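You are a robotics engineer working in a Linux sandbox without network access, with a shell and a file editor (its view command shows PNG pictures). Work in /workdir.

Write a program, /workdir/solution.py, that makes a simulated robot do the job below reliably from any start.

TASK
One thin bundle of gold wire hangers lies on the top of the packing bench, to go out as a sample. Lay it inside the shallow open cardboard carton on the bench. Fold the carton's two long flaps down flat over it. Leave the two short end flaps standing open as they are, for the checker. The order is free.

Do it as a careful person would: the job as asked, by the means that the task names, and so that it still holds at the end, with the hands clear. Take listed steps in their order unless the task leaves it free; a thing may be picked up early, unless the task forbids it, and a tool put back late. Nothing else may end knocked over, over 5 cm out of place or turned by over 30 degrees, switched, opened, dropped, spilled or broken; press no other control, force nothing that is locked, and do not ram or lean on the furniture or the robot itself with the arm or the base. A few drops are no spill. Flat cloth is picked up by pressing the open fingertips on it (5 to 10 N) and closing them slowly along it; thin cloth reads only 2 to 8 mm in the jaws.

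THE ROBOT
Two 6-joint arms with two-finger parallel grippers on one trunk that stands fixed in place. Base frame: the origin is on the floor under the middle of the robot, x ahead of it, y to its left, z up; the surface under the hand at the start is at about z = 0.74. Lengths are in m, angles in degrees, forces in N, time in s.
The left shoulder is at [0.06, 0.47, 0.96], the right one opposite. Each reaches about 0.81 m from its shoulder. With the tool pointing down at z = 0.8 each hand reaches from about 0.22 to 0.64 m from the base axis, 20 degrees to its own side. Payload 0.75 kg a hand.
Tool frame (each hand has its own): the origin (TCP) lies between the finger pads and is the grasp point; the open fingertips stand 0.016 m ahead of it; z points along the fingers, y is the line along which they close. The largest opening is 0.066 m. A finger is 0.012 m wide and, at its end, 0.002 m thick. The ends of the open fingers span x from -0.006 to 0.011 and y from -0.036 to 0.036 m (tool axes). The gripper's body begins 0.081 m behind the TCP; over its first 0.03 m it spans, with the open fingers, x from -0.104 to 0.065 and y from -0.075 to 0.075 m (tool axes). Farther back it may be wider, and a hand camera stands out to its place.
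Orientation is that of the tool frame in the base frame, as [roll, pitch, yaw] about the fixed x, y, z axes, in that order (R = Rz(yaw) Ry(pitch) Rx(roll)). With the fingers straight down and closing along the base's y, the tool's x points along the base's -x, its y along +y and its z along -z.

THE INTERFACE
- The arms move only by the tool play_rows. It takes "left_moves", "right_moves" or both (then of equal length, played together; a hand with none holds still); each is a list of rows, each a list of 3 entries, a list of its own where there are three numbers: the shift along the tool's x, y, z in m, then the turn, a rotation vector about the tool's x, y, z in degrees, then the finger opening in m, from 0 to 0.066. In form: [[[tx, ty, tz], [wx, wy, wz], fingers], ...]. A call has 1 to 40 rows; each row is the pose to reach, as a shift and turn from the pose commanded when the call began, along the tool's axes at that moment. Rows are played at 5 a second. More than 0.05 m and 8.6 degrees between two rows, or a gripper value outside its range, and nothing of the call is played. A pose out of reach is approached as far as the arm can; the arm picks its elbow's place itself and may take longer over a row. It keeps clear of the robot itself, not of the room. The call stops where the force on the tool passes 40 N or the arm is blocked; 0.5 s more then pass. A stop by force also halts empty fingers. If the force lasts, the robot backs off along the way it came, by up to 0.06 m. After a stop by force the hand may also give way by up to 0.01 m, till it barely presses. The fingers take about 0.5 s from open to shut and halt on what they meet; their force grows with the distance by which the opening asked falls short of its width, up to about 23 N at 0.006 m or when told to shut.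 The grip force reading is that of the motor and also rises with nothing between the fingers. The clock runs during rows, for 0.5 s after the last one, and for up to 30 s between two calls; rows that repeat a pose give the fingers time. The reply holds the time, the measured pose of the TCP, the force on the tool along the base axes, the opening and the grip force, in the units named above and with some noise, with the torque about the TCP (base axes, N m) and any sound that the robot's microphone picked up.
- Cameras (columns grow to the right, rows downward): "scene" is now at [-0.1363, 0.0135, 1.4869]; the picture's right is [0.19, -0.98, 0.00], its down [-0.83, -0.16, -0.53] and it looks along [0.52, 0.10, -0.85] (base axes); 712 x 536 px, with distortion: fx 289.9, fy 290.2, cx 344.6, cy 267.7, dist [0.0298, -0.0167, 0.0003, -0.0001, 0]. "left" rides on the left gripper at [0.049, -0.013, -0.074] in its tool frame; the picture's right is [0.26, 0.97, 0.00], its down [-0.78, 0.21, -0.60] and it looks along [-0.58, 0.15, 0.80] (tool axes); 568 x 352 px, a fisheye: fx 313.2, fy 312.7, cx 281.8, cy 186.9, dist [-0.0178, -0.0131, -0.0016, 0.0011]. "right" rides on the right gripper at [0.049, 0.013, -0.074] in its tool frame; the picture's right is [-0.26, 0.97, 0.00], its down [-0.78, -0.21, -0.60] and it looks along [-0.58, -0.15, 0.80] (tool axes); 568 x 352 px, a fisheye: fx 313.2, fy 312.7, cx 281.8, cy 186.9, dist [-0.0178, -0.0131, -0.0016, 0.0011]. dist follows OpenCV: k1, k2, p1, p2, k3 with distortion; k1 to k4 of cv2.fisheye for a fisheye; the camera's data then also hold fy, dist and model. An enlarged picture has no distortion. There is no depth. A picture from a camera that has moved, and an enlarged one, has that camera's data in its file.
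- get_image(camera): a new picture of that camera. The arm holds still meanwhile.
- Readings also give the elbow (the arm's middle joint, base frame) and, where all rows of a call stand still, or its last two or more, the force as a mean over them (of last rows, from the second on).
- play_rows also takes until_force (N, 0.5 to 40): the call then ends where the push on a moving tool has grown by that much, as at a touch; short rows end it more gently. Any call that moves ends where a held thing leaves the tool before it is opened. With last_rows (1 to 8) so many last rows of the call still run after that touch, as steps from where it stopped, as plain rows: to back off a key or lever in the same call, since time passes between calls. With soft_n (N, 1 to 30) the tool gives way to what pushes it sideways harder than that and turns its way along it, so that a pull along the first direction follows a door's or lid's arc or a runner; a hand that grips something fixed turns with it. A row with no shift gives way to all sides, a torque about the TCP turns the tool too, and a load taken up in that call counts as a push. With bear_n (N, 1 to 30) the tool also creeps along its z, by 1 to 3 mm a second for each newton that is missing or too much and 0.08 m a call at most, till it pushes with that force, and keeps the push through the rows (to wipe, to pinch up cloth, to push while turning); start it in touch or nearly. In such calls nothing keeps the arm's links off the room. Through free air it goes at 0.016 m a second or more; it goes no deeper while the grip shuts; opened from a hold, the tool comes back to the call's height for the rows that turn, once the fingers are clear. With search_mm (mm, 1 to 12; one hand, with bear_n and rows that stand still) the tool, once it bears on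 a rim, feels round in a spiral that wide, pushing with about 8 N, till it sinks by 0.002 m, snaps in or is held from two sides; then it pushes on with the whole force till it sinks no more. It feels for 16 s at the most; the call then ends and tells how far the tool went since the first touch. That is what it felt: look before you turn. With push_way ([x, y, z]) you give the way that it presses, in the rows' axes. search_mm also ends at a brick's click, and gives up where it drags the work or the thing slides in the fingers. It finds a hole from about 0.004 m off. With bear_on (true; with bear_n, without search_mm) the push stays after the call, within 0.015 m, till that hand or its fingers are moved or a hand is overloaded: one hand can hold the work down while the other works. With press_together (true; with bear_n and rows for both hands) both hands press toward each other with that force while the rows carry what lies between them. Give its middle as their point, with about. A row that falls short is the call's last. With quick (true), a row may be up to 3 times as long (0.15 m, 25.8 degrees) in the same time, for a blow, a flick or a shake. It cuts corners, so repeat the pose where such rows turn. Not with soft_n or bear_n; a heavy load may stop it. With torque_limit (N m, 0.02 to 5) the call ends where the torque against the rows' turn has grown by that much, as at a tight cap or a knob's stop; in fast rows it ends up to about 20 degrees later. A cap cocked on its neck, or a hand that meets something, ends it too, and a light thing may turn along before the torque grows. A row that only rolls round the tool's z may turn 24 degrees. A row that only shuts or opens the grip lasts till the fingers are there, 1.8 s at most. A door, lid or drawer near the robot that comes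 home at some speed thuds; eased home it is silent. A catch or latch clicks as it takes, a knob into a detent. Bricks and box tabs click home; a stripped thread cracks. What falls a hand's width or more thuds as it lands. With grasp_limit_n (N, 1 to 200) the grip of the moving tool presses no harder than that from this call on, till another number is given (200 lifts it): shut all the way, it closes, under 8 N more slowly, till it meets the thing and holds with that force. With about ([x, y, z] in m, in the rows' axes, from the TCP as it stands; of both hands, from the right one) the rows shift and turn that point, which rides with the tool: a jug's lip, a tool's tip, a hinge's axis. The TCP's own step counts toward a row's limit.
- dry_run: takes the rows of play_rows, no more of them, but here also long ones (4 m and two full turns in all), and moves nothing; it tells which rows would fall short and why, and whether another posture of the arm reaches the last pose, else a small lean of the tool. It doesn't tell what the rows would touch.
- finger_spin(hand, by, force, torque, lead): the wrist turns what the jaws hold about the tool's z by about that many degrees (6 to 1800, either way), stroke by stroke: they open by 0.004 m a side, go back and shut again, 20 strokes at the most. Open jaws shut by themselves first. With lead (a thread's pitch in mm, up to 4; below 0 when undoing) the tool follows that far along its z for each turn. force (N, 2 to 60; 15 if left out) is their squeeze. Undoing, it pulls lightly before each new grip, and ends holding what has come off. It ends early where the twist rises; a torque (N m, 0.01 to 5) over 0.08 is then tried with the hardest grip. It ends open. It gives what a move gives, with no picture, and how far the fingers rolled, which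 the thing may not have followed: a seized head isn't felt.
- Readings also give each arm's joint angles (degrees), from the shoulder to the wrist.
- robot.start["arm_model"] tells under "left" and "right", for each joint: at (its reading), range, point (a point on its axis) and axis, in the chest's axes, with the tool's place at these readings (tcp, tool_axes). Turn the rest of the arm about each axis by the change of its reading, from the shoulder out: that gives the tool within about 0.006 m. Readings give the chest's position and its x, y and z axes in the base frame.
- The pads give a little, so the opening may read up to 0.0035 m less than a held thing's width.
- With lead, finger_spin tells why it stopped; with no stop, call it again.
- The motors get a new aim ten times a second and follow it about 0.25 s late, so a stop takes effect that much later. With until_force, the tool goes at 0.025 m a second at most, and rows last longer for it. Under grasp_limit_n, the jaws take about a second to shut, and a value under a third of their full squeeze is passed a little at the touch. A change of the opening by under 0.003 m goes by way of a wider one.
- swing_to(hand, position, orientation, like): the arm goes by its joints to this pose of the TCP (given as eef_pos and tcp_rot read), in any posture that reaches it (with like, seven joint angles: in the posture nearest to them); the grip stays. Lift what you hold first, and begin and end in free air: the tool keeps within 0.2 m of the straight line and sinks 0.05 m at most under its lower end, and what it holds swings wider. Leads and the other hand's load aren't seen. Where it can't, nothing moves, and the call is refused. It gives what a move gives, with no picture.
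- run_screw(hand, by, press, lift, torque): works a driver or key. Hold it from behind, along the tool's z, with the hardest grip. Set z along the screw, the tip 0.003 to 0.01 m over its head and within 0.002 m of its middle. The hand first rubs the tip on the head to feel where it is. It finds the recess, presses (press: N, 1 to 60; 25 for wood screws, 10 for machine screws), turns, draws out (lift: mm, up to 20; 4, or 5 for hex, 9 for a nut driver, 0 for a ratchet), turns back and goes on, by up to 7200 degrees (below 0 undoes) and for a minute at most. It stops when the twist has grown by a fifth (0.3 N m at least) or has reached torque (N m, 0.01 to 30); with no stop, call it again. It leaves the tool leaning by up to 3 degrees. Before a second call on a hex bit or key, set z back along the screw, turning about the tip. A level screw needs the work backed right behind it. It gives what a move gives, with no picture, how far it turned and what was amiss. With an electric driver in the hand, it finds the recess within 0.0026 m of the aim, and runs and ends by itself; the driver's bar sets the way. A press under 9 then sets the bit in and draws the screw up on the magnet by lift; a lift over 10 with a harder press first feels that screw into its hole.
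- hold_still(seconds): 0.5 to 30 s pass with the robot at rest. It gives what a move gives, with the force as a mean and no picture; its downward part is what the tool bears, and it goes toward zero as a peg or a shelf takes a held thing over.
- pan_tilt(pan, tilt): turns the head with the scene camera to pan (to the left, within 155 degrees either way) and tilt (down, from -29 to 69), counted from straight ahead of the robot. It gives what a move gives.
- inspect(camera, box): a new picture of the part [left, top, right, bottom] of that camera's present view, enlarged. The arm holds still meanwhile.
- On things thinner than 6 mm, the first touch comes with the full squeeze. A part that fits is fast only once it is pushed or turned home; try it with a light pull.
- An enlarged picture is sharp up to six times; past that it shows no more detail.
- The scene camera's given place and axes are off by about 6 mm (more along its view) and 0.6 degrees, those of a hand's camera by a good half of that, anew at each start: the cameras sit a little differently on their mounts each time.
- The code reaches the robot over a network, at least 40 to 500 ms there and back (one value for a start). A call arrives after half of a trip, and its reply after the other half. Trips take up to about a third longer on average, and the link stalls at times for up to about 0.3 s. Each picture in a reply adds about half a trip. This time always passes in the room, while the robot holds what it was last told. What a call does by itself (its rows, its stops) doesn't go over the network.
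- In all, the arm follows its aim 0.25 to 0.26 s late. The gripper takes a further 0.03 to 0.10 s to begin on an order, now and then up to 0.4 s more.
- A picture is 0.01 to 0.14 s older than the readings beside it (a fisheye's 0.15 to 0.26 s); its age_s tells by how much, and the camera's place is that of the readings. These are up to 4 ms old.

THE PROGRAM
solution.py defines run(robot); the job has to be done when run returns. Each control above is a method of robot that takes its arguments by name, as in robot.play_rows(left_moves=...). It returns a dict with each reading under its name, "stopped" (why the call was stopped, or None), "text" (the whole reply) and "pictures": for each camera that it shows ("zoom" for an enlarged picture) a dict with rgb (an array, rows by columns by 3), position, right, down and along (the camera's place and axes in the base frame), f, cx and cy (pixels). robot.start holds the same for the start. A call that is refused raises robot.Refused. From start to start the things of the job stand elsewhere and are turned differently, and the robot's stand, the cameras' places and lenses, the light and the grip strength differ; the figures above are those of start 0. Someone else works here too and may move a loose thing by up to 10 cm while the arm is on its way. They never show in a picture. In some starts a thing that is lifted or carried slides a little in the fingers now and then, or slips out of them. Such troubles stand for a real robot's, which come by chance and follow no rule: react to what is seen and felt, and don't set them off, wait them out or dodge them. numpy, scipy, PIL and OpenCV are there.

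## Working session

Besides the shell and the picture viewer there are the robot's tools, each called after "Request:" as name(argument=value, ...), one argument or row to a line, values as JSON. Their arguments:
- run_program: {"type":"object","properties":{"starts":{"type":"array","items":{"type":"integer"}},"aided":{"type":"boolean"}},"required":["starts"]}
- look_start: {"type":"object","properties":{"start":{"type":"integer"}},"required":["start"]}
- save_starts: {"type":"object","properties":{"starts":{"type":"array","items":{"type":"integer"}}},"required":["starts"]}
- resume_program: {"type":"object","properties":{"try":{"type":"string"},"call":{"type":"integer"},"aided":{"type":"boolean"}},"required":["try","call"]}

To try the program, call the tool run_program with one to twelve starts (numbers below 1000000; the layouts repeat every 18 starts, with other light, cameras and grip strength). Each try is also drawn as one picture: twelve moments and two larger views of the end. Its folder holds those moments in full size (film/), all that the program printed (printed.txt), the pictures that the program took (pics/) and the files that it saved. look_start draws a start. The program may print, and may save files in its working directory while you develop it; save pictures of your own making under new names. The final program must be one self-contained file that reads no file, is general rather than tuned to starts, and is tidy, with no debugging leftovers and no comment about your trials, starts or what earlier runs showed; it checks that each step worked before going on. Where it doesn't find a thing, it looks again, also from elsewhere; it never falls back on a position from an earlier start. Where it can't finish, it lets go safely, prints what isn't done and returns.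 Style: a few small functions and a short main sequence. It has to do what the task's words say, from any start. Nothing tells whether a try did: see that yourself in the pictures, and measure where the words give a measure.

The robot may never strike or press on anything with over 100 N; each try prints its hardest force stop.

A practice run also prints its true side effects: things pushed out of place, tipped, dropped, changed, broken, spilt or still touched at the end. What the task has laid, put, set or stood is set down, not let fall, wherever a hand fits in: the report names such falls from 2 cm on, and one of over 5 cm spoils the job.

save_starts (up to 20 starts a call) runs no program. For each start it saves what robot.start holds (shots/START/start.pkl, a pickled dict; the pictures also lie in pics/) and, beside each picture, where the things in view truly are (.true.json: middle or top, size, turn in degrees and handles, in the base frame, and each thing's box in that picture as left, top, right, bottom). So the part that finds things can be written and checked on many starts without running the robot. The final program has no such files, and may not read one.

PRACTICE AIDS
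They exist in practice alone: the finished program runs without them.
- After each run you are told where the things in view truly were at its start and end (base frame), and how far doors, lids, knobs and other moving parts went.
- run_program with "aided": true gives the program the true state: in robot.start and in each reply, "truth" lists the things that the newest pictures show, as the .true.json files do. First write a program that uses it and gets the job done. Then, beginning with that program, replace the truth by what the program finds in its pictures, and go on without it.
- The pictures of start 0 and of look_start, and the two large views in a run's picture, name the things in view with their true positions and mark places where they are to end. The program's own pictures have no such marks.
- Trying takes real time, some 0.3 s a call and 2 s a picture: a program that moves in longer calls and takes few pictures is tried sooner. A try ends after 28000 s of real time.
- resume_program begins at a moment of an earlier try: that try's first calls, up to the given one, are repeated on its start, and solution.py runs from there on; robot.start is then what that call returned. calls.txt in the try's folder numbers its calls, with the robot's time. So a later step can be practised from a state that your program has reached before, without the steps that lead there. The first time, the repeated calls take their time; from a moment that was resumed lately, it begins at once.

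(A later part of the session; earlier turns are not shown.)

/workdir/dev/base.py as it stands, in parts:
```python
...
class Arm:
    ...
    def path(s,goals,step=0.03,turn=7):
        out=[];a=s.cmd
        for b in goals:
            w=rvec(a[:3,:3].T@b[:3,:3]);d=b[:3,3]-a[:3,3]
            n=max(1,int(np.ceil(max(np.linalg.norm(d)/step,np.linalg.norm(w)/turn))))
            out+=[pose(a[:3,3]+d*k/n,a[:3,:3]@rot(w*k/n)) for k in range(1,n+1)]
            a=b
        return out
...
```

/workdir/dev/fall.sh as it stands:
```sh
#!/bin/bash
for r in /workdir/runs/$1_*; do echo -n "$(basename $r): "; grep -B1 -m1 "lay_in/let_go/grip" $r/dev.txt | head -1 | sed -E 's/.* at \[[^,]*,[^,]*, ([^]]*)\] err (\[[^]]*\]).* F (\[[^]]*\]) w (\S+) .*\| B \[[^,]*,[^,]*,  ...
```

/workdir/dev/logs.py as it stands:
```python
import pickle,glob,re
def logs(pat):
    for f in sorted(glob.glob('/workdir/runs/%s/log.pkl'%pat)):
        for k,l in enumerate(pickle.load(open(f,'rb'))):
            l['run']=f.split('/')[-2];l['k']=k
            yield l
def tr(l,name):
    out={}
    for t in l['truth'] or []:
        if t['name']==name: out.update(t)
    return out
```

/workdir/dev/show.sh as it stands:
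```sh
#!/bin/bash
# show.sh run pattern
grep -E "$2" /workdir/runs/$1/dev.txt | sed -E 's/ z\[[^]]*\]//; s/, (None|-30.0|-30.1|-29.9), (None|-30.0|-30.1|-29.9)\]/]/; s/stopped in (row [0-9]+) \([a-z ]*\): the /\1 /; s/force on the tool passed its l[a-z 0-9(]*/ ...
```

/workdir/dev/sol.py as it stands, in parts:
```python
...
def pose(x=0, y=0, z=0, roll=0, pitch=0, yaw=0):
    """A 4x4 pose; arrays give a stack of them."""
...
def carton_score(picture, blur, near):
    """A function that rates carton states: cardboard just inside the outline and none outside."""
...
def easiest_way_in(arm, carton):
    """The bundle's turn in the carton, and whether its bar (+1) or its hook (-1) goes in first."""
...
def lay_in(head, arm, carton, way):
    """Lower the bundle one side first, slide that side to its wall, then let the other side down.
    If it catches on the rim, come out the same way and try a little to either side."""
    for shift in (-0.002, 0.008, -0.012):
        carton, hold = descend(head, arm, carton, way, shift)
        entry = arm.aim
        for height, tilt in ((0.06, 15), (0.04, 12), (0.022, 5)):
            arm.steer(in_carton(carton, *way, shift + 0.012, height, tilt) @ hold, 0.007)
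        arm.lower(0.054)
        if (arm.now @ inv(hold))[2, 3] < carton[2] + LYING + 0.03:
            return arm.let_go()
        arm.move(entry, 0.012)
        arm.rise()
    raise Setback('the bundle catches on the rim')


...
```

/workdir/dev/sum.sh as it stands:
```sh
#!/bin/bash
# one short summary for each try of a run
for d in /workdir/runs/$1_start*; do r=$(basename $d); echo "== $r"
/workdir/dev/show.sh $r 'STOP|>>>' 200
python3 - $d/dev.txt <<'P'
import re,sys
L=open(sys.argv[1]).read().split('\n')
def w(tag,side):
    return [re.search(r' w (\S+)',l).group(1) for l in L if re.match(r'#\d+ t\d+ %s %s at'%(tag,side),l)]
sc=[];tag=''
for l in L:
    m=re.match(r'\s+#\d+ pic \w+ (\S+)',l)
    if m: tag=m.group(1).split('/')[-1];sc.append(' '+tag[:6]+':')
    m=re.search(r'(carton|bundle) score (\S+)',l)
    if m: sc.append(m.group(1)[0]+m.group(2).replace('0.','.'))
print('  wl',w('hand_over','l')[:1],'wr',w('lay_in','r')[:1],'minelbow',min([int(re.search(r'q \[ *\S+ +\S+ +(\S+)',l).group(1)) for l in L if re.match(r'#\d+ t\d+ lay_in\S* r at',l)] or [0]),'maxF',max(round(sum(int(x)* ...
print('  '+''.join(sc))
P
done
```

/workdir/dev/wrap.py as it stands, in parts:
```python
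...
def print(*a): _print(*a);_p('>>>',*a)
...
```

Request:
run_program(
  starts=[72,56,76,83],
  aided=true,
)

```text
start 72: the program ran to its end; ended at 296 s after 148 calls; force stops 0; side effects: none; picture: runs/026_start72/film.png
truly, at the start (base frame, m): thin hanger bundle middle [0.378, 0.503, 0.754], turned -90.0 degrees; sample carton top [0.397, -0.067, 0.748], turned -72.0 degrees; sample carton back flap middle [0.503, -0.032, 0.864], turned to -10.0 degrees (shut 90.0, open 0.0); sample carton front flap middle [0.284, -0.104, 0.862], turned to -20.0 degrees (shut 90.0, open 0.0); sample carton left flap middle [0.323, 0.155, 0.853], turned to -30.0 degrees (shut 90.0, open 0.0); sample carton middle [0.397, -0.067, 0.777], turned -72.0 degrees; marker pen middle [0.41, 0.305, 0.749], turned -35.0 degrees; sample carton right flap middle [0.47, -0.289, 0.853], turned to -30.0 degrees (shut 90.0, open 0.0); rubber stamp middle [0.5, 0.3, 0.779], turned -90.0 degrees; old returns label middle [0.45, -0.46, 1.011], turned -86.0 degrees; print key middle [0.659, 0.312, 0.832], slid to -0.0 (shut 0.0, open 0.003); wire hanger middle [0.725, 0.015, 0.887], turned -90.0 degrees; lot card middle [0.415, 0.435, 0.74], turned -87.0 degrees
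truly, at the end (base frame, m): thin hanger bundle middle [0.392, -0.061, 0.761], turned -72.0 degrees; sample carton back flap middle [0.441, -0.047, 0.817], turned to 89.8 degrees (shut 90.0, open 0.0); sample carton front flap middle [0.336, -0.081, 0.817], turned to 90.0 degrees (shut 90.0, open 0.0); old returns label middle [0.45, -0.46, 1.011], turned -86.0 degrees; lot card middle [0.414, 0.434, 0.74], turned -87.0 degrees; sample carton left flap middle [0.317, 0.159, 0.853], turned to -30.1 degrees (shut 90.0, open 0.0); sample carton right flap middle [0.461, -0.287, 0.853], turned to -30.1 degrees (shut 90.0, open 0.0); marker pen middle [0.41, 0.305, 0.749], turned -35.0 degrees; sponge middle [0.53, 0.485, 0.756]; rubber stamp middle [0.5, 0.3, 0.779], turned -90.0 degrees; sealed cardboard box middle [0.548, -0.522, 0.942], turned -92.0 degrees; printer power switch middle [0.658, 0.377, 0.834], slid to 0.0 (shut 0.0, open 0.016)
truly, parts that move: sample carton back flap turns from 90 (shut) to 0 (open) degrees: -10 at the start, -10 to 90.1 on the way, 89.8 at the end; sample carton front flap turns from 90 (shut) to 0 (open) degrees: -20 at the start, -20 to 90.2 on the way, 90 at the end; sample carton left flap turns from 90 (shut) to 0 (open) degrees: -30 at the start, -30.1 to -30 on the way, -30.1 at the end; sample carton right flap turns from 90 (shut) to 0 (open) degrees: -30 at the start, -30.1 to -30 on the way, -30.1 at the end; print key slides from 0 (shut) to 3 (open) mm: -0 at the start, -0 to -0 on the way, -0 at the end; printer power switch slides from 0 (shut) to 16 (open) mm: 0 at the start, 0 to 0 on the way, 0 at the end; printer lid turns from 0 (shut) to 105 (open) degrees: -0 at the start, -0 to -0 on the way, -0 at the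 end; label drawer slides from 0 (shut) to 340 (open) mm: 0 at the start, 0 to 0 on the way, 0 at the end
Setback: the bundle is not in front of the left hand
Setback: the bundle is not in front of the left hand
Setback: the carton has moved
Done: the bundle lies in the carton under the two folded long flaps.

start 56: the program ran to its end; ended at 380 s after 178 calls; force stops 1, the hardest at 40 N; side effects: sample carton was pushed out of place; sample carton is still touched; picture: runs/026_start56/film.png
truly, at the start (base frame, m): thin hanger bundle middle [0.378, 0.503, 0.754], turned -90.0 degrees; sample carton top [0.404, -0.043, 0.748], turned 106.0 degrees; sample carton back flap middle [0.297, -0.074, 0.864], turned to -10.0 degrees (shut 90.0, open 0.0); sample carton front flap middle [0.519, -0.01, 0.862], turned to -20.0 degrees (shut 90.0, open 0.0); sample carton right flap middle [0.339, 0.182, 0.853], turned to -30.0 degrees (shut 90.0, open 0.0); sample carton left flap middle [0.469, -0.268, 0.853], turned to -30.0 degrees (shut 90.0, open 0.0); sample carton middle [0.404, -0.043, 0.777], turned 106.0 degrees; marker pen middle [0.41, 0.305, 0.749], turned -35.0 degrees; rubber stamp middle [0.5, 0.3, 0.779], turned -90.0 degrees; print key middle [0.659, 0.312, 0.832], slid to -0.0 (shut 0.0, open 0.003); lot card middle [0.415, 0.435, 0.74], turned -87.0 degrees; printer power switch middle [0.658, 0.377, 0.834], slid to 0.0 (shut 0.0, open 0.016); sponge middle [0.53, 0.485, 0.756]; label printer middle [0.7, 0.34, 0.784], turned -90.0 degrees; wire hanger middle [0.725, 0.015, 0.887], turned -90.0 degrees; printer lid middle [0.739, 0.338, 0.833], turned to -0.0 degrees (shut 0.0, open 105.0)
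truly, at the end (base frame, m): thin hanger bundle middle [0.329, -0.112, 0.761], turned -76.0 degrees; sample carton back flap middle [0.273, -0.131, 0.82], turned to 86.7 degrees (shut 90.0, open 0.0); sample carton front flap middle [0.381, -0.104, 0.821], turned to 84.7 degrees (shut 90.0, open 0.0); old returns label middle [0.45, -0.46, 1.011], turned -86.0 degrees; sample carton left flap middle [0.382, -0.336, 0.857], turned to -18.7 degrees (shut 90.0, open 0.0); lot card middle [0.419, 0.437, 0.74], turned -87.0 degrees; marker pen middle [0.41, 0.305, 0.749], turned -35.0 degrees; sponge middle [0.53, 0.485, 0.756]; rubber stamp middle [0.5, 0.3, 0.779], turned -90.0 degrees; sample carton right flap middle [0.271, 0.11, 0.853], turned to -29.9 degrees (shut 90.0, open 0.0); sample carton middle [0.327, -0.117, 0.777], turned 104.0 degrees; sealed cardboard box middle [0.548, -0.522, 0.942], turned -92.0 degrees
truly, parts that move: sample carton back flap turns from 90 (shut) to 0 (open) degrees: -10 at the start, -10.4 to 89.6 on the way, 86.7 at the end; sample carton front flap turns from 90 (shut) to 0 (open) degrees: -20 at the start, -75.8 to 90 on the way, 84.7 at the end; sample carton right flap turns from 90 (shut) to 0 (open) degrees: -30 at the start, -30.1 to -29.9 on the way, -29.9 at the end; sample carton left flap turns from 90 (shut) to 0 (open) degrees: -30 at the start, -30 to -18.3 on the way, -18.7 at the end; print key slides from 0 (shut) to 3 (open) mm: -0 at the start, -0 to -0 on the way, -0 at the end; printer power switch slides from 0 (shut) to 16 (open) mm: 0 at the start, 0 to 0 on the way, 0 at the end; printer lid turns from 0 (shut) to 105 (open) degrees: -0 at the start, -0 to -0 on the way, -0 at the end; label drawer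 slides from 0 (shut) to 340 (open) mm: 0 at the start, 0 to 0 on the way, 0 at the end
Setback: a long flap does not lie flat
Setback: a long flap does not lie flat
Done: the bundle lies in the carton under the two folded long flaps.

start 76: the program ran to its end; ended at 219 s after 112 calls; force stops 0; side effects: none; picture: runs/026_start76/film.png
truly, at the start (base frame, m): thin hanger bundle middle [0.378, 0.503, 0.754], turned -90.0 degrees; sample carton top [0.432, -0.068, 0.748], turned -116.0 degrees; sample carton back flap middle [0.532, -0.117, 0.864], turned to -10.0 degrees (shut 90.0, open 0.0); sample carton front flap middle [0.325, -0.016, 0.862], turned to -20.0 degrees (shut 90.0, open 0.0); sample carton left flap middle [0.534, 0.143, 0.853], turned to -30.0 degrees (shut 90.0, open 0.0); sample carton right flap middle [0.33, -0.279, 0.853], turned to -30.0 degrees (shut 90.0, open 0.0); sample carton middle [0.432, -0.068, 0.777], turned -116.0 degrees; marker pen middle [0.41, 0.305, 0.749], turned -35.0 degrees; rubber stamp middle [0.5, 0.3, 0.779], turned -90.0 degrees; old returns label middle [0.45, -0.46, 1.011], turned -86.0 degrees; print key middle [0.659, 0.312, 0.832], slid to -0.0 (shut 0.0, open 0.003); lot card middle [0.415, 0.435, 0.74], turned -87.0 degrees; wire hanger middle [0.725, 0.015, 0.887], turned -90.0 degrees; printer power switch middle [0.658, 0.377, 0.834], slid to 0.0 (shut 0.0, open 0.016)
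truly, at the end (base frame, m): thin hanger bundle middle [0.404, -0.046, 0.761], turned -112.0 degrees; sample carton back flap middle [0.454, -0.064, 0.817], turned to 89.7 degrees (shut 90.0, open 0.0); sample carton front flap middle [0.351, -0.022, 0.817], turned to 90.0 degrees (shut 90.0, open 0.0); old returns label middle [0.45, -0.46, 1.011], turned -86.0 degrees; sample carton right flap middle [0.314, -0.26, 0.853], turned to -30.0 degrees (shut 90.0, open 0.0); lot card middle [0.415, 0.435, 0.74], turned -87.0 degrees; marker pen middle [0.41, 0.305, 0.749], turned -35.0 degrees; sponge middle [0.53, 0.485, 0.756]; rubber stamp middle [0.5, 0.3, 0.779], turned -90.0 degrees; sample carton left flap middle [0.491, 0.174, 0.853], turned to -30.0 degrees (shut 90.0, open 0.0); sealed cardboard box middle [0.548, -0.522, 0.942], turned -92.0 degrees; printer power switch middle [0.658, 0.377, 0.834], slid to 0.0 (shut 0.0, open 0.016)
truly, parts that move: sample carton back flap turns from 90 (shut) to 0 (open) degrees: -10 at the start, -10 to 90.2 on the way, 89.7 at the end; sample carton front flap turns from 90 (shut) to 0 (open) degrees: -20 at the start, -31 to 90.2 on the way, 90 at the end; sample carton left flap turns from 90 (shut) to 0 (open) degrees: -30 at the start, -30 to -29.9 on the way, -30 at the end; sample carton right flap turns from 90 (shut) to 0 (open) degrees: -30 at the start, -30 to -29.9 on the way, -30 at the end; print key slides from 0 (shut) to 3 (open) mm: -0 at the start, -0 to -0 on the way, -0 at the end; printer power switch slides from 0 (shut) to 16 (open) mm: 0 at the start, 0 to 0 on the way, 0 at the end; label drawer slides from 0 (shut) to 340 (open) mm: 0 at the start, 0 to 0 on the way, 0 at the end
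Done: the bundle lies in the carton under the two folded long flaps.

start 83: the program ran to its end; ended at 407 s after 188 calls; force stops 0; side effects: none; picture: runs/026_start83/film.png
truly, at the start (base frame, m): thin hanger bundle middle [0.428, 0.503, 0.754], turned -90.0 degrees; sample carton top [0.459, -0.129, 0.748], turned 150.0 degrees; sample carton back flap middle [0.403, -0.225, 0.864], turned to -10.0 degrees (shut 90.0, open 0.0); sample carton front flap middle [0.519, -0.026, 0.862], turned to -20.0 degrees (shut 90.0, open 0.0); sample carton right flap middle [0.257, -0.011, 0.853], turned to -30.0 degrees (shut 90.0, open 0.0); old returns label middle [0.5, -0.46, 1.011], turned -86.0 degrees; marker pen middle [0.46, 0.305, 0.749], turned -35.0 degrees; sample carton middle [0.459, -0.129, 0.777], turned 150.0 degrees; rubber stamp middle [0.55, 0.3, 0.779], turned -90.0 degrees; sample carton left flap middle [0.661, -0.248, 0.853], turned to -30.0 degrees (shut 90.0, open 0.0); lot card middle [0.465, 0.435, 0.74], turned -87.0 degrees
truly, at the end (base frame, m): thin hanger bundle middle [0.462, -0.136, 0.761], turned 151.0 degrees; sample carton top [0.457, -0.138, 0.748], turned 151.0 degrees; sample carton back flap middle [0.402, -0.237, 0.863], turned to -12.5 degrees (shut 90.0, open 0.0); sample carton front flap middle [0.529, -0.006, 0.822], turned to -84.4 degrees (shut 90.0, open 0.0); old returns label middle [0.5, -0.46, 1.011], turned -86.0 degrees; lot card middle [0.464, 0.434, 0.74], turned -87.0 degrees; marker pen middle [0.46, 0.305, 0.749], turned -35.0 degrees; sample carton right flap middle [0.252, -0.024, 0.853], turned to -29.9 degrees (shut 90.0, open 0.0); rubber stamp middle [0.55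, 0.3, 0.779], turned -90.0 degrees; sponge middle [0.58, 0.485, 0.756]
truly, parts that move: sample carton back flap turns from 90 (shut) to 0 (open) degrees: -10 at the start, -12.5 to -10 on the way, -12.5 at the end; sample carton front flap turns from 90 (shut) to 0 (open) degrees: -20 at the start, -84.6 to -20 on the way, -84.4 at the end; sample carton right flap turns from 90 (shut) to 0 (open) degrees: -30 at the start, -30 to -29.9 on the way, -29.9 at the end; sample carton left flap turns from 90 (shut) to 0 (open) degrees: -30 at the start, -30 to -29.9 on the way, -29.9 at the end; printer power switch slides from 0 (shut) to 16 (open) mm: 0 at the start, 0 to 0 on the way, 0 at the end; print key slides from 0 (shut) to 3 (open) mm: -0 at the start, -0 to -0 on the way, -0 at the end; printer lid turns from 0 (shut) to 105 (open) degrees: -0 at the start, -0 to -0 on the way, -0 at the end; label drawer slides from 0 (shut) to 340 (open) mm: 0 at the start, 0 to 0 on the way, 0 at the end
Setback: a long flap does not lie flat
Setback: a long flap does not lie flat
Setback: a long flap does not lie flat
Setback: a long flap does not lie flat
Not done: the long flaps do not both lie flat (a long flap does not lie flat).
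```

```bash
cd /workdir && cp dev/sol.py solution.py; dev/sum.sh 026 | cut -c1-900; dev/fall.sh 026
```

```text
== 026_start56
>>> inject rim_trailing
#73 t147 lay_in r at [0.4421, -0.0667, 0.8031] err [-11 -11 -197] [-5.7 3.8 2.2] F [2 2 0] w 0.0079/29.4 q [42 37 92 28 26 -64] STOP row 4 force| B [0.428, -0.039, 0.802] -74.0 tilt 19 C [0.413, -0.03
>>> Setback: a long flap does not lie flat
>>> Setback: a long flap does not lie flat
>>> Done: the bundle lies in the carton under the two folded long flaps.
  wl ['0.0083/28.9'] wr ['0.0078/29.6'] minelbow 62 maxF 32
   find: find:c.81 is_lai:c.82b-.00b.01b.01b.02b.02b.02 find: find:b.63 home_i:b.65 home_i:b.64 home_i:b.64 look_a:b.59 look_a:b.54 home_i:b.38 home_i:b.37 home_i:b.37 look_a:b.54 lay_in:c.69b.47 lay_in:c.73b.46 lay_in:c.65b.49 lay_in:c.71b.43 look_a:b.55 lay_in:c.69b.51 lay_in:c.71b.48 lay_in:c.67b.41 lay_in:c.67b.26 is_lai:c.76b.02b.03b.03b.16b.16b.16 fold:c.76 fold:c.78 fold:c.54 fold:c.77 fold:c.78 fold:c.26 find: find:c.68 fold: fold:c.62 fold:c.68 fold:c.60 fold:c.60 fold:c.49 fold:c.61
== 026_start72
>>> inject bundle_far
>>> Setback: the bundle is not in front of the left hand
>>> inject bundle_near
>>> Setback: the bundle is not in front of the left hand
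>>> inject carton_far
>>> Setback: the carton has moved
>>> inject fold_far
>>> Done: the bundle lies in the carton under the two folded long flaps.
  wl ['0.0084/27.1'] wr ['0.0075/27.1'] minelbow 75 maxF 31
   find: find:c.78 is_lai:c.77b.01b.02b.02b.01b.01b.01 find: find:b.58 home_i:b.06 find: find:c.77 is_lai:c.78b.02b.02b.02b.00b.01b.01 find: find:b.33 home_i:b.23 find: find:c.78 is_lai:c.78b.01b.01b.01b.01b.02b.02 find: find:b.58 home_i:b.61 home_i:b.65 look_a:b.58 look_a:b.65 home_i:b.34 home_i:b.34 look_a:b.61 lay_in:c.71 find: find:c.69 look_a:b.57 lay_in:c.66b.66 lay_in:c.68b.67 lay_in:c.62b.68 lay_in:c.69b.48 is_lai:c.77b.02b.03b.03b.33b.33b.32 fold:c.77 fold:c.79 fold:c.66 fold:c.67 fold:c.60 fold:c.66
== 026_start76
>>> inject rim_leading
>>> Done: the bundle lies in the carton under the two folded long flaps.
  wl ['0.0077/32.9'] wr ['0.007/33.2'] minelbow 92 maxF 32
   find: find:c.77 is_lai:c.78b.00b.01b.01b.01b.02b.02 find: find:b.63 home_i:b.62 home_i:b.65 home_i:b.65 look_a:b.58 look_a:b.57 home_i:b.35 home_i:b.36 look_a:b.59 lay_in:c.67b.57 lay_in:c.63b.56 lay_in:c.64b.54 lay_in:c.73b.26 is_lai:c.80b.02b.03b.03b.35b.36b.36 fold:c.80 fold:c.82 fold:c.73 fold:c.73 fold:c.62 fold:c.74
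== 026_start83
>>> inject rim_trailing
>>> Setback: a long flap does not lie flat
>>> Setback: a long flap does not lie flat
>>> Setback: a long flap does not lie flat
>>> Setback: a long flap does not lie flat
>>> Not done: the long flaps do not both lie flat (a long flap does not lie flat).
  wl ['0.0086/26.0'] wr ['0.0086/26.2'] minelbow 76 maxF 33
   find: find:c.60 is_lai:c.62b.00b.01b.00b.01b.01b.01 find: find:b.59 home_i:b.64 home_i:b.64 home_i:b.63 look_a:b.58 look_a:b.58 home_i:b.39 look_a:b.59 lay_in:c.42b.40 lay_in:c.50b.32 lay_in:c.48b.33 lay_in:c.61b.44 look_a:b.41 lay_in:c.38b.44 lay_in:c.44b.32 lay_in:c.48b.35 lay_in:c.51b.50 is_lai:c.54b.04b.04b.05b.66b.66b.66 fold:c.49 fold:c.53 fold:c.39 fold:c.50 fold:c.53 fold:c.39 fold:c.50 fold:c.53 fold:c.40 fold:c.54 fold:c.54 fold:c.41
026_start56: tcpz 0.7665 err [ 2  4 17] F [-14 -15  20] w 0.0073/29.5 Bz 0.765 tilt 2
026_start72: tcpz 0.7697 err [ 1  5 18] F [-13 -16  23] w 0.0071/27.6 Bz 0.767 tilt 4
026_start76: tcpz 0.7676 err [ 4  3 16] F [-10 -13  20] w 0.0068/33.0 Bz 0.772 tilt 6
026_start83: tcpz 0.7689 err [ 1  0 17] F [-16 -15  25] w 0.0114/26.4 Bz 0.761 tilt 0
```

```bash
cd /workdir && cat > dev/h5.py <<'E'
import sys;sys.path.insert(0,'dev')
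from sol import *
np.set_printoptions(suppress=True,linewidth=200)
from logs import *
def scan(l,flap):
    g=l['fits'][0][3][0];sc=carton_score(l['pic'],2,g)
    A=np.arange(0,-100,-10);S=np.tile(g,(len(A),1));S[:,6+flap]=A
    return (sc(S)*100).round().astype(int)
print(np.arange(0,-100,-10))
for run in ('026_start56','026_start83','021_start61','022_*','025_start88','021_start46','021_start23'):
  last=None
  for l in logs(run):
    if l['cam']!='zoom' or not l['fits'] or l['fits'][0][1]!='carton_score' or l['tag'] not in('is_laid',) or l['n']<20: continue
    if last==l['run']: continue
    last=l['run']
    fl=[tr(l,'sample carton %s flap'%n).get('now') for n in('back','front')];c=tr(l,'sample carton');g=l['fits'][0][3][0]
    if abs((g[5]-c['yaw']+180)%360-180)>90: fl=fl[::-1]
    for f in (0,1): print(l['run'],c['yaw'],'true',fl[f],'fit',g[6+f].round(),scan(l,f))
for l in logs('021_start61'):
    if l['tag']=='find' and l['cam']=='zoom' and l['n']==71:
        for f in (0,1): print('61',scan(l,f))
E
python3 dev/h5.py
```

```text
[  0 -10 -20 -30 -40 -50 -60 -70 -80 -90]
026_start56 106.0 true -10.4 fit -14.0 [76 76 75 76 75 74 53 53 53 53]
026_start56 106.0 true -69.8 fit -16.0 [56 61 65 58 58 58 62 75 56 55]
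026_start83 151.0 true -84.4 fit -39.0 [39 39 40 40 54 42 41 42 55 47]
026_start83 151.0 true -12.5 fit -13.0 [43 45 46 44 43 42 42 42 42 42]
022_start61 -72.0 true -9.9 fit -7.0 [57 71 57 55 55 54 55 65 55 53]
022_start61 -72.0 true -20.6 fit -24.0 [77 77 77 77 77 76 61 54 54 54]
022_start72 -71.0 true -10.0 fit -8.0 [54 69 54 53 53 53 52 53 68 52]
022_start72 -71.0 true -20.3 fit -24.0 [76 76 76 75 74 58 52 52 53 53]
022_start73 -72.0 true -20.0 fit -24.0 [77 77 77 77 76 75 63 54 54 54]
022_start73 -72.0 true -10.0 fit -8.0 [59 73 59 57 57 57 57 69 56 55]
022_start74 106.0 true -10.0 fit -8.0 [82 82 81 82 81 80 58 59 59 59]
022_start74 106.0 true -20.0 fit -17.0 [57 61 76 59 58 58 64 67 56 56]
022_start75 -53.0 true -20.7 fit -23.0 [77 77 76 76 74 56 56 56 55 55]
022_start75 -53.0 true -10.0 fit -8.0 [57 74 58 57 56 55 55 55 63 56]
022_start76 -115.0 true -20.0 fit -23.0 [79 79 79 79 78 76 55 55 55 55]
022_start76 -115.0 true -10.0 fit -9.0 [59 75 58 57 56 56 56 67 58 56]
025_start88 131.0 true -10.0 fit -14.0 [76 77 76 76 75 57 57 57 56 56]
025_start88 131.0 true -20.0 fit -18.0 [53 56 75 58 56 55 55 69 54 52]
021_start46 17.0 true -20.0 fit -18.0 [54 56 70 58 55 55 54 59 57 53]
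021_start46 17.0 true -10.0 fit -12.0 [72 72 71 71 69 55 54 54 54 53]
021_start23 173.0 true -10.0 fit -10.0 [50 68 50 50 50 51 51 51 51 51]
021_start23 173.0 true -20.0 fit -21.0 [45 48 67 49 49 48 48 48 48 48]
61 [36 51 40 39 39 40 42 57 38 38]
61 [54 54 52 53 53 54 50 41 41 41]
```

```bash
cd /workdir && cat > dev/h6.py <<'E'
import sys;sys.path.insert(0,'dev')
from k1 import *
from logs import *
rows={}
for pat in sys.argv[1:]:
  for l in logs(pat):
    if l['tag']!='lay_in' or len(l['fits'])<2 or not l['truth']: continue
    b=tr(l,'thin hanger bundle');c=tr(l,'sample carton')
    if 'centre' not in b or not(c.get('centre') or c.get('top')): continue
    C=np.r_[(c.get('centre') or c.get('top'))[:2],0.817];B=np.array(b['centre'])
    cs,csc=l['fits'][0][3];bs,bsc=l['fits'][-1][3];way=easiest_way_in(right,cs)
    F=pose(yaw=cs[5]+way[0])[:3,:3]*[1,-way[1],1]
    e=((B-C)-(bs[:3]-cs[:3]))@F*1e3;t=(B-C)@F*1e3
    rows.setdefault(l['run'],[]).append(np.r_[e,(b['yaw']-c['yaw']-bs[5]+cs[5]+90)%180-90,t[:2],(b['yaw']-c['yaw']+90)%180-90,bsc*100])
print('truth minus fit: along, lead, up, yaw | true: along lead yaw | score')
for r,v in rows.items(): print(r,*[x.round().astype(int) for x in v[2:4]])
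A=np.array([x for v in rows.values() for x in v[2:4]]);print(A.mean(0).round(1),A.std(0).round(1))
E
python3 dev/h6.py '022_*' '025_*'
```

```text
truth minus fit: along, lead, up, yaw | true: along lead yaw | score
022_start61 [ 0 -2 -1  0 -1 -4  0 67] [-1 -1 -1  0 -1 -5  0 42]
022_start72 [-1  2  2  1 -2  0  1 68] [-2  3  4  0 -2  0  1 56]
022_start73 [-1 -1  0 -1 -3 -3 -1 67] [-1  1  1 -1 -3  0 -1 37]
022_start74 [-1  3  4  1  2 -1  1 46] [-1  2  4  0 -2  3  0 26]
022_start75 [-3  1  4  0 -4 -1  0 63] [-3  2  3  0 -4 -1  0 61]
022_start76 [ 2 -2 -1  0  2 -4  1 62] [ 1 -1  0  1  2 -3  1 42]
025_start106 [ 0 -2 -2 -1  0 -5 -1 34] [ 1 -3 -4  0  1 -6  0 27]
025_start124 [-5  6  5  0 -2  4  0 53] [-4  4  6  1 -5  1  0 35]
025_start142 [-4  2  1  0 -4 -1  0 61] [-2  1  1  0 -4  0  0 36]
025_start88 [ 1 -6 -7  0  0 -8  0 43] [ 1 -4 -5 -1  2 -7 -1 28]
025_start93 [-1  0  0  0 -3  2  0 47] [-2  0  1  0 -2 -3  0 44]
025_start99 [ 0 -1 -3  0 -2 -4  0 61] [ 0 -1 -2  0  1 -4  0 61]
[-1.   0.2  0.3  0.  -1.4 -2.1  0.  48.6] [ 1.8  2.7  3.2  0.5  2.2  3.1  0.6 13.5]
```

```bash
cd /workdir && python3 - <<'E'
s=open('dev/sol.py').read()
def rep(a,b):
    global s
    assert s.count(a)==1,(s.count(a),a)
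    s=s.replace(a,b)
rep("for shift in (-0.002, 0.008, -0.012):","for shift in (0.002, 0.012, -0.008):")
rep("shift + 0.012, height, tilt)","shift + 0.008, height, tilt)")
open('dev/sol.py','w').write(s)
E
cat dev/sol.py dev/wrap.py > solution.py; dev/show.sh 023_start80 '.' 200 | grep -B3 -A26 "left the tool" | grep -vE "is_laid|pic |score 0.0" | cut -c1-200; grep -E "pick_up" runs/023_start80/dev.txt | grep -E "^#" | sed -n '18,50p' | sed -E 's/  +/ /g' | cut -c1-150
```

```text
#23 t51 pick_up/touch_down l at [0.3782, 0.5842, 0.754] err [-1 -6 -2] [-1.5 0.1 0.3] F [-4 -1 2] w 0.0551/0.1 q [-33 28 122 37 40 40] 
#24 t53 pick_up/clasp/grip l at [0.3779, 0.5841, 0.7541] err [-1 -6 -2] [-1.4 0.2 0.2] F [0 -1 1] w 0.0068/33.2 q [-33 28 122 37 40 40] 
#25 t54 pick_up l at [0.3738, 0.5829, 0.7912] err [-5 -7 -15] [-1.7 1.3 -0.8] F [6 2 -19] w 0.0069/33.4 q [-33 21 122 32 46 46] 
#26 t57 pick_up l at [0.3472, 0.5879, 0.9216] err [18 -2 -85] [-1.3 0.3 0. ] F [1 2 5] w 0.0001/26.0 q [-36 0 120 24 67 56] STOP row 9 held thing left the tool; the commanded p 
>>> Setback: the bundle slipped out of the left hand
#29 t61 retreat/let_go/grip l at [0.3468, 0.5862, 0.9183] err [0 -2 -3] [-0.5 0.4 -0.1] F [1 0 3] w 0.0399/0.0 q [-36 1 121 24 66 56] 
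#30 t63 retreat/let_go l at [0.3198, 0.6771, 0.9669] err [-1 -4 -7] [-0.8 0.3 0. ] F [-8 -11 -3] w 0.0399/0.0 q [-51 4 106 20 82 48] 
#31 t64 retreat/let_go/park l at [0.3205, 0.679, 0.9862] err [0 -2 -14] [-1.9 1.1 -0.3] F [-1 -2 -7] w 0.0399/0.1 q [-51 4 102 20 87 49] 
#32 t67 retreat/let_go/park l at [0.3008, 0.4495, 1.0702] err [1 -1 -10] [-0.5 1.7 0.6] F [2 0 -9] w 0.0663/0.1 q [4 -21 110 1 93 5] 
 fit carton score 0.83 state [0.365 -0.029 0.82 -0.379 0.136 -87.178 -15.95 -15.615 -31.513 -30.814] d [-1. -0.4 0. -0.5 -0.1 0. ]
 track carton score 0.83 state [0.365 -0.029 0.819 -0.491 0.104 -87.148 -15.915 -15.65 -31.811 -30.885] d [-0. 0. -0.1 -0.1 -0. 0. ]
 fit bundle score -0.00 state [0.362 -0.03 0.763 0.383 -0.093 92.969] d [-2.7 -1.3 -0.6 -0.1 0. 0.1]
 fit bundle score 0.76 state [0.399 0.564 0.762 8.671 -0.089 -88.025] d [-0.1 -4.7 1.1 1.8 0.2 0.1]
#40 t96 pick_up l at [0.4028, 0.5879, 0.9614] err [0 -2 -1] [-0.2 0.3 -1.1] F [1 0 5] w 0.0663/0.1 q [-35 2 113 32 67 66] 
#41 t98 pick_up l at [0.4037, 0.5889, 0.8188] err [1 -1 -1] [-0.2 -0. 0.1] F [2 3 5] w 0.055/0.0 q [-35 18 123 45 45 46] 
 fit bundle score 0.60 state [0.397 0.57 0.76 12.306 5.436 -98.7 ] d [-2.3 5.9 -1.7 3.6 5.5 -10.7]
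#44 t102 pick_up/home_in l at [0.3909, 0.5862, 0.8098] err [-2 -7 -12] [-1.4 1.6 -0.1] F [11 6 -6] w 0.055/0.0 q [-35 19 124 43 44 34] 
 fit bundle score 0.60 state [0.399 0.567 0.76 10.818 5.304 -98.961] d [1.8 -3.2 -0.1 -1.5 -0.1 -0.3]
#47 t105 pick_up/home_in l at [0.3914, 0.5877, 0.8153] err [-7 -6 -16] [-1.7 1.9 0.1] F [-2 0 -9] w 0.055/0.1 q [-35 17 124 41 44 37] 
 fit bundle score 0.60 state [0.399 0.568 0.761 10.907 5.16 -98.948] d [-0. 1.2 0.4 0.1 -0.1 0. ]
#50 t109 pick_up/home_in l at [0.4047, 0.593, 0.8] err [-4 -4 -5] [-0.9 1.1 -0.2] F [-9 -5 4] w 0.055/0.1 q [-34 21 122 44 42 34] 
#51 t110 pick_up/home_in l at [0.4062, 0.5916, 0.7747] err [-4 -5 -3] [-0.8 0.4 -0.4] F [-9 -5 7] w 0.055/0.1 q [-34 26 122 47 39 29] 
#52 t111 pick_up/touch_down/lower l at [0.4068, 0.5915, 0.7721] err [-3 -5 -3] [-0.6 0.8 -0.3] F [-7 -3 7] w 0.055/0.0 q [-34 26 122 47 39 30] 
#53 t112 pick_up/touch_down/lower l at [0.4068, 0.5914, 0.7687] err [-3 -5 -3] [-0.7 0.8 -0.4] F [-8 -4 7] w 0.055/0.1 q [-34 27 122 48 38 29] 
#54 t113 pick_up/touch_down/lower l at [0.4071, 0.5918, 0.7661] err [-3 -4 -3] [-0.6 0.7 -0.3] F [-7 -3 7] w 0.055/0.2 q [-34 27 122 48 38 28] 
#50 t109 pick_up/home_in l at [0.4047, 0.593, 0.8] err [-4 -4 -5] [-0.9 1.1 -0.2] F [-9 -5 4] w 0.055/0.1 q [-34 21 122 44 42 34] 
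#51 t110 pick_up/home_in l at [0.4062, 0.5916, 0.7747] err [-4 -5 -3] [-0.8 0.4 -0.4] F [-9 -5 7] w 0.055/0.1 q [-34 26 122 47 39 29] 
#52 t111 pick_up/touch_down/lower l at [0.4068, 0.5915, 0.7721] err [-3 -5 -3] [-0.6 0.8 -0.3] F [-7 -3 7] w 0.055/0.0 q [-34 26 122 47 39 30] 
#53 t112 pick_up/touch_down/lower l at [0.4068, 0.5914, 0.7687] err [-3 -5 -3] [-0.7 0.8 -0.4] F [-8 -4 7] w 0.055/0.1 q [-34 27 122 48 38 29] 
#54 t113 pick_up/touch_down/lower l at [0.4071, 0.5918, 0.7661] err [-3 -4 -3] [-0.6 0.7 -0.3] F [-7 -3 7] w 0.055/0.2 q [-34 27 122 48 38 28] 
#55 t114 pick_up/touch_down/lower l at [0.4072, 0.5915, 0.7627] err [-3 -5 -3] [-0.6 0.6 -0.4] F [-5 -3 6] w 0.055/0.1 q [-34 28 122 49 38 28] 
#56 t114 pick_up/touch_down/lower l at [0.407, 0.5916, 0.7594] err [-3 -5 -4] [-0.6 0.6 -0.4] F [-6 -2 6] w 0.055/0.1 q [-34 28 122 49 37 27] 
#57 t115 pick_up/touch_down/lower l at [0.4071, 0.5911, 0.7573] err [-3 -5 -3] [-0.6 0.6 -0.5] F [-7 -3 10] w 0.055/0.3 q [-34 29 122 50 37 26] 
#58 t116 pick_up/touch_down/lower l at [0.4075, 0.5913, 0.7572] err [-2 -5 0] [-0.7 0.4 -0.5] F [-10 -1 18] w 0.0556/3.0 q [-34 29 122 50 37 26] 
#59 t117 pick_up/touch_down/lower l at [0.4076, 0.5917, 0.7569] err [-2 -4 3] [-0.8 0.4 -0.3] F [-13 -2 26] w 0.0563/4.5 q [-34 29 122 50 37 26] 
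#60 t118 pick_up/touch_down l at [0.4068, 0.5915, 0.7569] err [-3 -5 -6] [-1. 0.9 0.3] F [-4 0 4] w 0.0549/0.1 q [-34 29 122 50 37 27] 
#61 t120 pick_up/clasp/grip l at [0.4064, 0.5912, 0.7568] err [-3 -5 -6] [-0.9 0.8 -0.1] F [-4 -2 2] w 0.0065/32.9 q [-34 29 122 49 37 27] 
#62 t122 pick_up l at [0.4019, 0.5893, 0.7915] err [ -8 -7 -22] [-1.2 2.3 -1.2] F [ 5 3 -20] w 0.0074/32.8 q [-34 23 122 42 43 35] 
#63 t124 pick_up l at [0.3595, 0.5927, 0.9918] err [ 0 -3 -21] [-1.4 2.3 -1.4] F [ 2 0 -18] w 0.008/33.0 q [-39 -6 114 28 75 55] 
```

Request:
run_program(
  starts=[60,74,46],
  aided=true,
)

```text
start 60: the program ran to its end; ended at 252 s after 113 calls; force stops 0; side effects: none; picture: runs/027_start60/film.png
truly, at the start (base frame, m): thin hanger bundle middle [0.378, 0.503, 0.754], turned -90.0 degrees; sample carton top [0.429, -0.059, 0.748], turned 112.0 degrees; sample carton back flap middle [0.326, -0.1, 0.864], turned to -10.0 degrees (shut 90.0, open 0.0); sample carton front flap middle [0.54, -0.015, 0.862], turned to -20.0 degrees (shut 90.0, open 0.0); sample carton right flap middle [0.342, 0.158, 0.853], turned to -30.0 degrees (shut 90.0, open 0.0); sample carton left flap middle [0.516, -0.277, 0.853], turned to -30.0 degrees (shut 90.0, open 0.0); sample carton middle [0.429, -0.059, 0.777], turned 112.0 degrees; old returns label middle [0.45, -0.46, 1.011], turned -86.0 degrees; marker pen middle [0.41, 0.305, 0.749], turned -35.0 degrees; rubber stamp middle [0.5, 0.3, 0.779], turned -90.0 degrees
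truly, at the end (base frame, m): thin hanger bundle middle [0.429, -0.056, 0.761], turned -68.0 degrees; sample carton back flap middle [0.377, -0.08, 0.817], turned to 90.0 degrees (shut 90.0, open 0.0); sample carton front flap middle [0.48, -0.039, 0.817], turned to 89.6 degrees (shut 90.0, open 0.0); old returns label middle [0.45, -0.46, 1.011], turned -86.0 degrees; lot card middle [0.409, 0.432, 0.74], turned -87.0 degrees; sample carton right flap middle [0.341, 0.158, 0.853], turned to -30.1 degrees (shut 90.0, open 0.0); marker pen middle [0.41, 0.305, 0.749], turned -35.0 degrees; sponge middle [0.53, 0.485, 0.756]; rubber stamp middle [0.5, 0.3, 0.779], turned -90.0 degrees; sample carton left flap middle [0.515, -0.277, 0.853], turned to -30.1 degrees (shut 90.0, open 0.0); printer power switch middle [0.658, 0.377, 0.834], slid to 0.0 (shut 0.0, open 0.016); sealed cardboard box middle [0.548, -0.522, 0.942], turned -92.0 degrees
truly, parts that move: sample carton back flap turns from 90 (shut) to 0 (open) degrees: -10 at the start, -10 to 90.3 on the way, 90 at the end; sample carton front flap turns from 90 (shut) to 0 (open) degrees: -20 at the start, -20 to 90.2 on the way, 89.6 at the end; sample carton right flap turns from 90 (shut) to 0 (open) degrees: -30 at the start, -30.1 to -29.9 on the way, -30.1 at the end; sample carton left flap turns from 90 (shut) to 0 (open) degrees: -30 at the start, -30.1 to -29.9 on the way, -30.1 at the end; printer power switch slides from 0 (shut) to 16 (open) mm: 0 at the start, 0 to 0 on the way, 0 at the end; print key slides from 0 (shut) to 3 (open) mm: -0 at the start, -0 to -0 on the way, -0 at the end; label drawer slides from 0 (shut) to 340 (open) mm: 0 at the start, 0 to 0 on the way, 0 at the end;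 printer lid turns from 0 (shut) to 105 (open) degrees: -0 at the start, -0 to -0 on the way, -0 at the end
Done: the bundle lies in the carton under the two folded long flaps.

start 74: the program ran to its end; ended at 254 s after 114 calls; force stops 0; side effects: none; picture: runs/027_start74/film.png
truly, at the start (base frame, m): thin hanger bundle middle [0.378, 0.503, 0.754], turned -90.0 degrees; sample carton top [0.404, -0.043, 0.748], turned 106.0 degrees; sample carton back flap middle [0.297, -0.074, 0.864], turned to -10.0 degrees (shut 90.0, open 0.0); sample carton front flap middle [0.519, -0.01, 0.862], turned to -20.0 degrees (shut 90.0, open 0.0); sample carton right flap middle [0.339, 0.182, 0.853], turned to -30.0 degrees (shut 90.0, open 0.0); sample carton left flap middle [0.469, -0.268, 0.853], turned to -30.0 degrees (shut 90.0, open 0.0); sample carton middle [0.404, -0.043, 0.777], turned 106.0 degrees; marker pen middle [0.41, 0.305, 0.749], turned -35.0 degrees; old returns label middle [0.45, -0.46, 1.011], turned -86.0 degrees; rubber stamp middle [0.5, 0.3, 0.779], turned -90.0 degrees; print key middle [0.659, 0.312, 0.832], slid to -0.0 (shut 0.0, open 0.003); lot card middle [0.415, 0.435, 0.74], turned -87.0 degrees; wire hanger middle [0.725, 0.015, 0.887], turned -90.0 degrees
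truly, at the end (base frame, m): thin hanger bundle middle [0.399, -0.039, 0.761], turned -74.0 degrees; sample carton back flap middle [0.343, -0.059, 0.817], turned to 90.0 degrees (shut 90.0, open 0.0); sample carton front flap middle [0.45, -0.029, 0.817], turned to 89.7 degrees (shut 90.0, open 0.0); old returns label middle [0.45, -0.46, 1.011], turned -86.0 degrees; sample carton right flap middle [0.334, 0.182, 0.853], turned to -30.0 degrees (shut 90.0, open 0.0); lot card middle [0.414, 0.434, 0.74], turned -87.0 degrees; sample carton left flap middle [0.46, -0.269, 0.853], turned to -30.0 degrees (shut 90.0, open 0.0); marker pen middle [0.41, 0.305, 0.749], turned -35.0 degrees; sponge middle [0.53, 0.485, 0.756]; rubber stamp middle [0.5, 0.3, 0.779], turned -90.0 degrees; sealed cardboard box middle [0.548, -0.522, 0.942], turned -92.0 degrees; printer power switch middle [0.658, 0.377, 0.834], slid to 0.0 (shut 0.0, open 0.016)
truly, parts that move: sample carton back flap turns from 90 (shut) to 0 (open) degrees: -10 at the start, -10 to 90 on the way, 90 at the end; sample carton front flap turns from 90 (shut) to 0 (open) degrees: -20 at the start, -20 to 90.1 on the way, 89.7 at the end; sample carton right flap turns from 90 (shut) to 0 (open) degrees: -30 at the start, -30 to -30 on the way, -30 at the end; sample carton left flap turns from 90 (shut) to 0 (open) degrees: -30 at the start, -30 to -30 on the way, -30 at the end; print key slides from 0 (shut) to 3 (open) mm: -0 at the start, -0 to -0 on the way, -0 at the end; printer power switch slides from 0 (shut) to 16 (open) mm: 0 at the start, 0 to 0 on the way, 0 at the end; label drawer slides from 0 (shut) to 340 (open) mm: 0 at the start, 0 to 0 on the way, 0 at the end; printer lid turns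 from 0 (shut) to 105 (open) degrees: -0 at the start, -0 to -0 on the way, -0 at the end
Done: the bundle lies in the carton under the two folded long flaps.

start 46: the program ran to its end; ended at 321 s after 131 calls; force stops 0; side effects: none; picture: runs/027_start46/film.png
truly, at the start (base frame, m): thin hanger bundle middle [0.478, 0.403, 0.754], turned -90.0 degrees; sample carton top [0.526, -0.219, 0.748], turned 17.0 degrees; sample carton back flap middle [0.493, -0.113, 0.864], turned to -10.0 degrees (shut 90.0, open 0.0); sample carton front flap middle [0.562, -0.333, 0.862], turned to -20.0 degrees (shut 90.0, open 0.0); sample carton left flap middle [0.302, -0.289, 0.853], turned to -30.0 degrees (shut 90.0, open 0.0); sample carton middle [0.526, -0.219, 0.777], turned 17.0 degrees; emergency stop middle [0.3, 0.97, 0.898], slid to 0.0 (shut 0.0, open 0.009); old returns label middle [0.55, -0.56, 1.011], turned -86.0 degrees; drive stop button middle [0.205, 0.965, 0.87], slid to -0.0 (shut 0.0, open 0.005)
truly, at the end (base frame, m): thin hanger bundle middle [0.533, -0.244, 0.761], turned -154.0 degrees; sample carton back flap middle [0.504, -0.198, 0.817], turned to 90.0 degrees (shut 90.0, open 0.0); sample carton front flap middle [0.551, -0.299, 0.817], turned to 89.7 degrees (shut 90.0, open 0.0); sample carton left flap middle [0.315, -0.348, 0.853], turned to -30.1 degrees (shut 90.0, open 0.0); lot card middle [0.515, 0.335, 0.74], turned -87.0 degrees; old returns label middle [0.55, -0.56, 1.011], turned -86.0 degrees
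truly, parts that move: sample carton back flap turns from 90 (shut) to 0 (open) degrees: -10 at the start, -43.9 to 90.3 on the way, 90 at the end; sample carton front flap turns from 90 (shut) to 0 (open) degrees: -20 at the start, -22.9 to 90.2 on the way, 89.7 at the end; sample carton left flap turns from 90 (shut) to 0 (open) degrees: -30 at the start, -30.1 to -29.9 on the way, -30.1 at the end; emergency stop slides from 0 (shut) to 9 (open) mm: 0 at the start, 0 to 0 on the way, 0 at the end; drive stop button slides from 0 (shut) to 5 (open) mm: -0 at the start, -0 to -0 on the way, -0 at the end; printer power switch slides from 0 (shut) to 16 (open) mm: 0 at the start, 0 to 0 on the way, 0 at the end; label drawer slides from 0 (shut) to 340 (open) mm: 0 at the start, 0 to 0 on the way, 0 at the end; print key slides from 0 (shut) to 3 (open) mm: -0 at the start, -0 to -0 on the way, -0 at the end
Setback: the carton has moved
Done: the bundle lies in the carton under the two folded long flaps.
```

```bash
cd /workdir && for r in runs/027_*; do echo == $r; grep -B2 -A2 "left the tool" $r/dev.txt | sed -E 's/ z\[[^]]*\]//; s/  +/ /g; s/STOP.*//' | cut -c1-200; grep -E -A1 "home_in|look_at_held" $r/dev.txt | grep -E "fit|track" | head -9 | cut -c1-150; done
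```

```text
== runs/027_start46
    fit bundle score 0.66 state [  0.48    0.403   0.76    2.467  -0.576 -88.671] d [  1.4 -10.2  12.1   3.1  -0.9   1.1]
    fit bundle score 0.66 state [  0.48    0.403   0.759   1.751  -0.59  -88.538] d [ 0.1  0.5 -1.  -0.7 -0.   0.1]
    fit bundle score 0.65 state [  0.479   0.403   0.759   1.7    -0.655 -88.561] d [-0.2 -0.6 -0.  -0.1 -0.1 -0. ]
    track bundle score 0.67 state [  0.423   0.411   0.983   6.603   1.449 -87.865] d [-4.3  8.8 -6.3 -0.4  1.4  1.4]
    track bundle score 0.66 state [   0.308    0.023    0.99    -0.581   -1.595 -104.815] d [ -2.5   7.3 -11.2   1.6  -0.2   0.8]
    fit bundle score 0.40 state [   0.314    0.022    0.987    1.246   -0.187 -103.276] d [ 6.4 -1.7 -3.   1.8  1.4  1.5]
    fit bundle score 0.40 state [   0.313    0.021    0.987    1.517    0.339 -103.06 ] d [-0.6 -0.4  0.1  0.3  0.5  0.2]
    track bundle score 0.65 state [   0.313    0.019    0.975    7.99    -1.26  -104.351] d [-2.5 -2.1 -1.5 -0.9 -0.5 -1.7]
    track bundle score 0.52 state [   0.435   -0.251    0.982   76.279   11.928 -102.258] d [-3.9 -5.1 -1.4  0.1  0.  -1.5]
== runs/027_start60
    fit bundle score 0.61 state [  0.382   0.494   0.761  -1.038  -2.458 -88.328] d [-2.5  6.8  2.2 -0.9 -0.7  2.3]
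    fit bundle score 0.64 state [  0.383   0.494   0.762  -0.288  -2.54  -88.385] d [ 1.1 -0.3  1.5  0.8 -0.1 -0.1]
    track bundle score 0.57 state [  0.332   0.494   0.991   6.71   -1.517 -87.046] d [ 2.3 -2.9 -5.8  1.7  1.8  1.7]
    track bundle score 0.60 state [   0.313    0.001    1.02     2.375   -4.397 -105.189] d [  2.6 -14.9   7.1   4.3  -1.3   0.6]
    fit bundle score 0.40 state [   0.312    0.003    1.005    3.428   -5.313 -104.405] d [ -0.7   2.1 -14.8   1.1  -0.9   0.8]
    fit bundle score 0.40 state [   0.312    0.004    1.004    4.15    -6.98  -103.657] d [ 0.1  0.6 -0.4  0.7 -1.7  0.7]
    track bundle score 0.60 state [   0.315   -0.003    0.999   13.162   -6.415 -102.591] d [ 2.2 -4.6 10.6  1.8  2.8  0.6]
== runs/027_start74
    fit bundle score 0.61 state [  0.381   0.505   0.754   3.236   0.46  -89.728] d [-1.3  8.7 14.2  3.9  2.9  0.6]
    fit bundle score 0.64 state [  0.382   0.505   0.755   3.033   0.578 -89.81 ] d [ 0.3  0.1  0.4 -0.2  0.1 -0.1]
    fit bundle score 0.64 state [  0.382   0.505   0.756   3.693   0.579 -89.827] d [ 0.2 -0.2  1.1  0.7  0.  -0. ]
    track bundle score 0.58 state [  0.324   0.503   0.97   10.154  -4.69  -87.327] d [ -3.3  -2.9 -22.6   1.2  -4.6   3.3]
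    track bundle score 0.54 state [   0.31     0.017    1.       1.23    -7.396 -103.493] d [ -0.7   3.3 -14.8   3.1  -4.5   2.1]
    fit bundle score 0.37 state [   0.311    0.018    0.985    2.729   -6.489 -101.56 ] d [  1.5   0.8 -14.7   1.5   0.9   1.9]
    fit bundle score 0.38 state [   0.312    0.018    0.984    3.198   -5.582 -101.417] d [ 0.5 -0.  -0.6  0.5  0.9  0.1]
    fit bundle score 0.36 state [   0.312    0.017    0.984    3.669   -5.243 -101.548] d [ 0.1 -1.3 -0.   0.5  0.3 -0.1]
    track bundle score 0.57 state [   0.316    0.014    0.983   12.154   -4.109 -101.324] d [ 4.  -3.1  5.9  1.3  1.9 -0.4]
```

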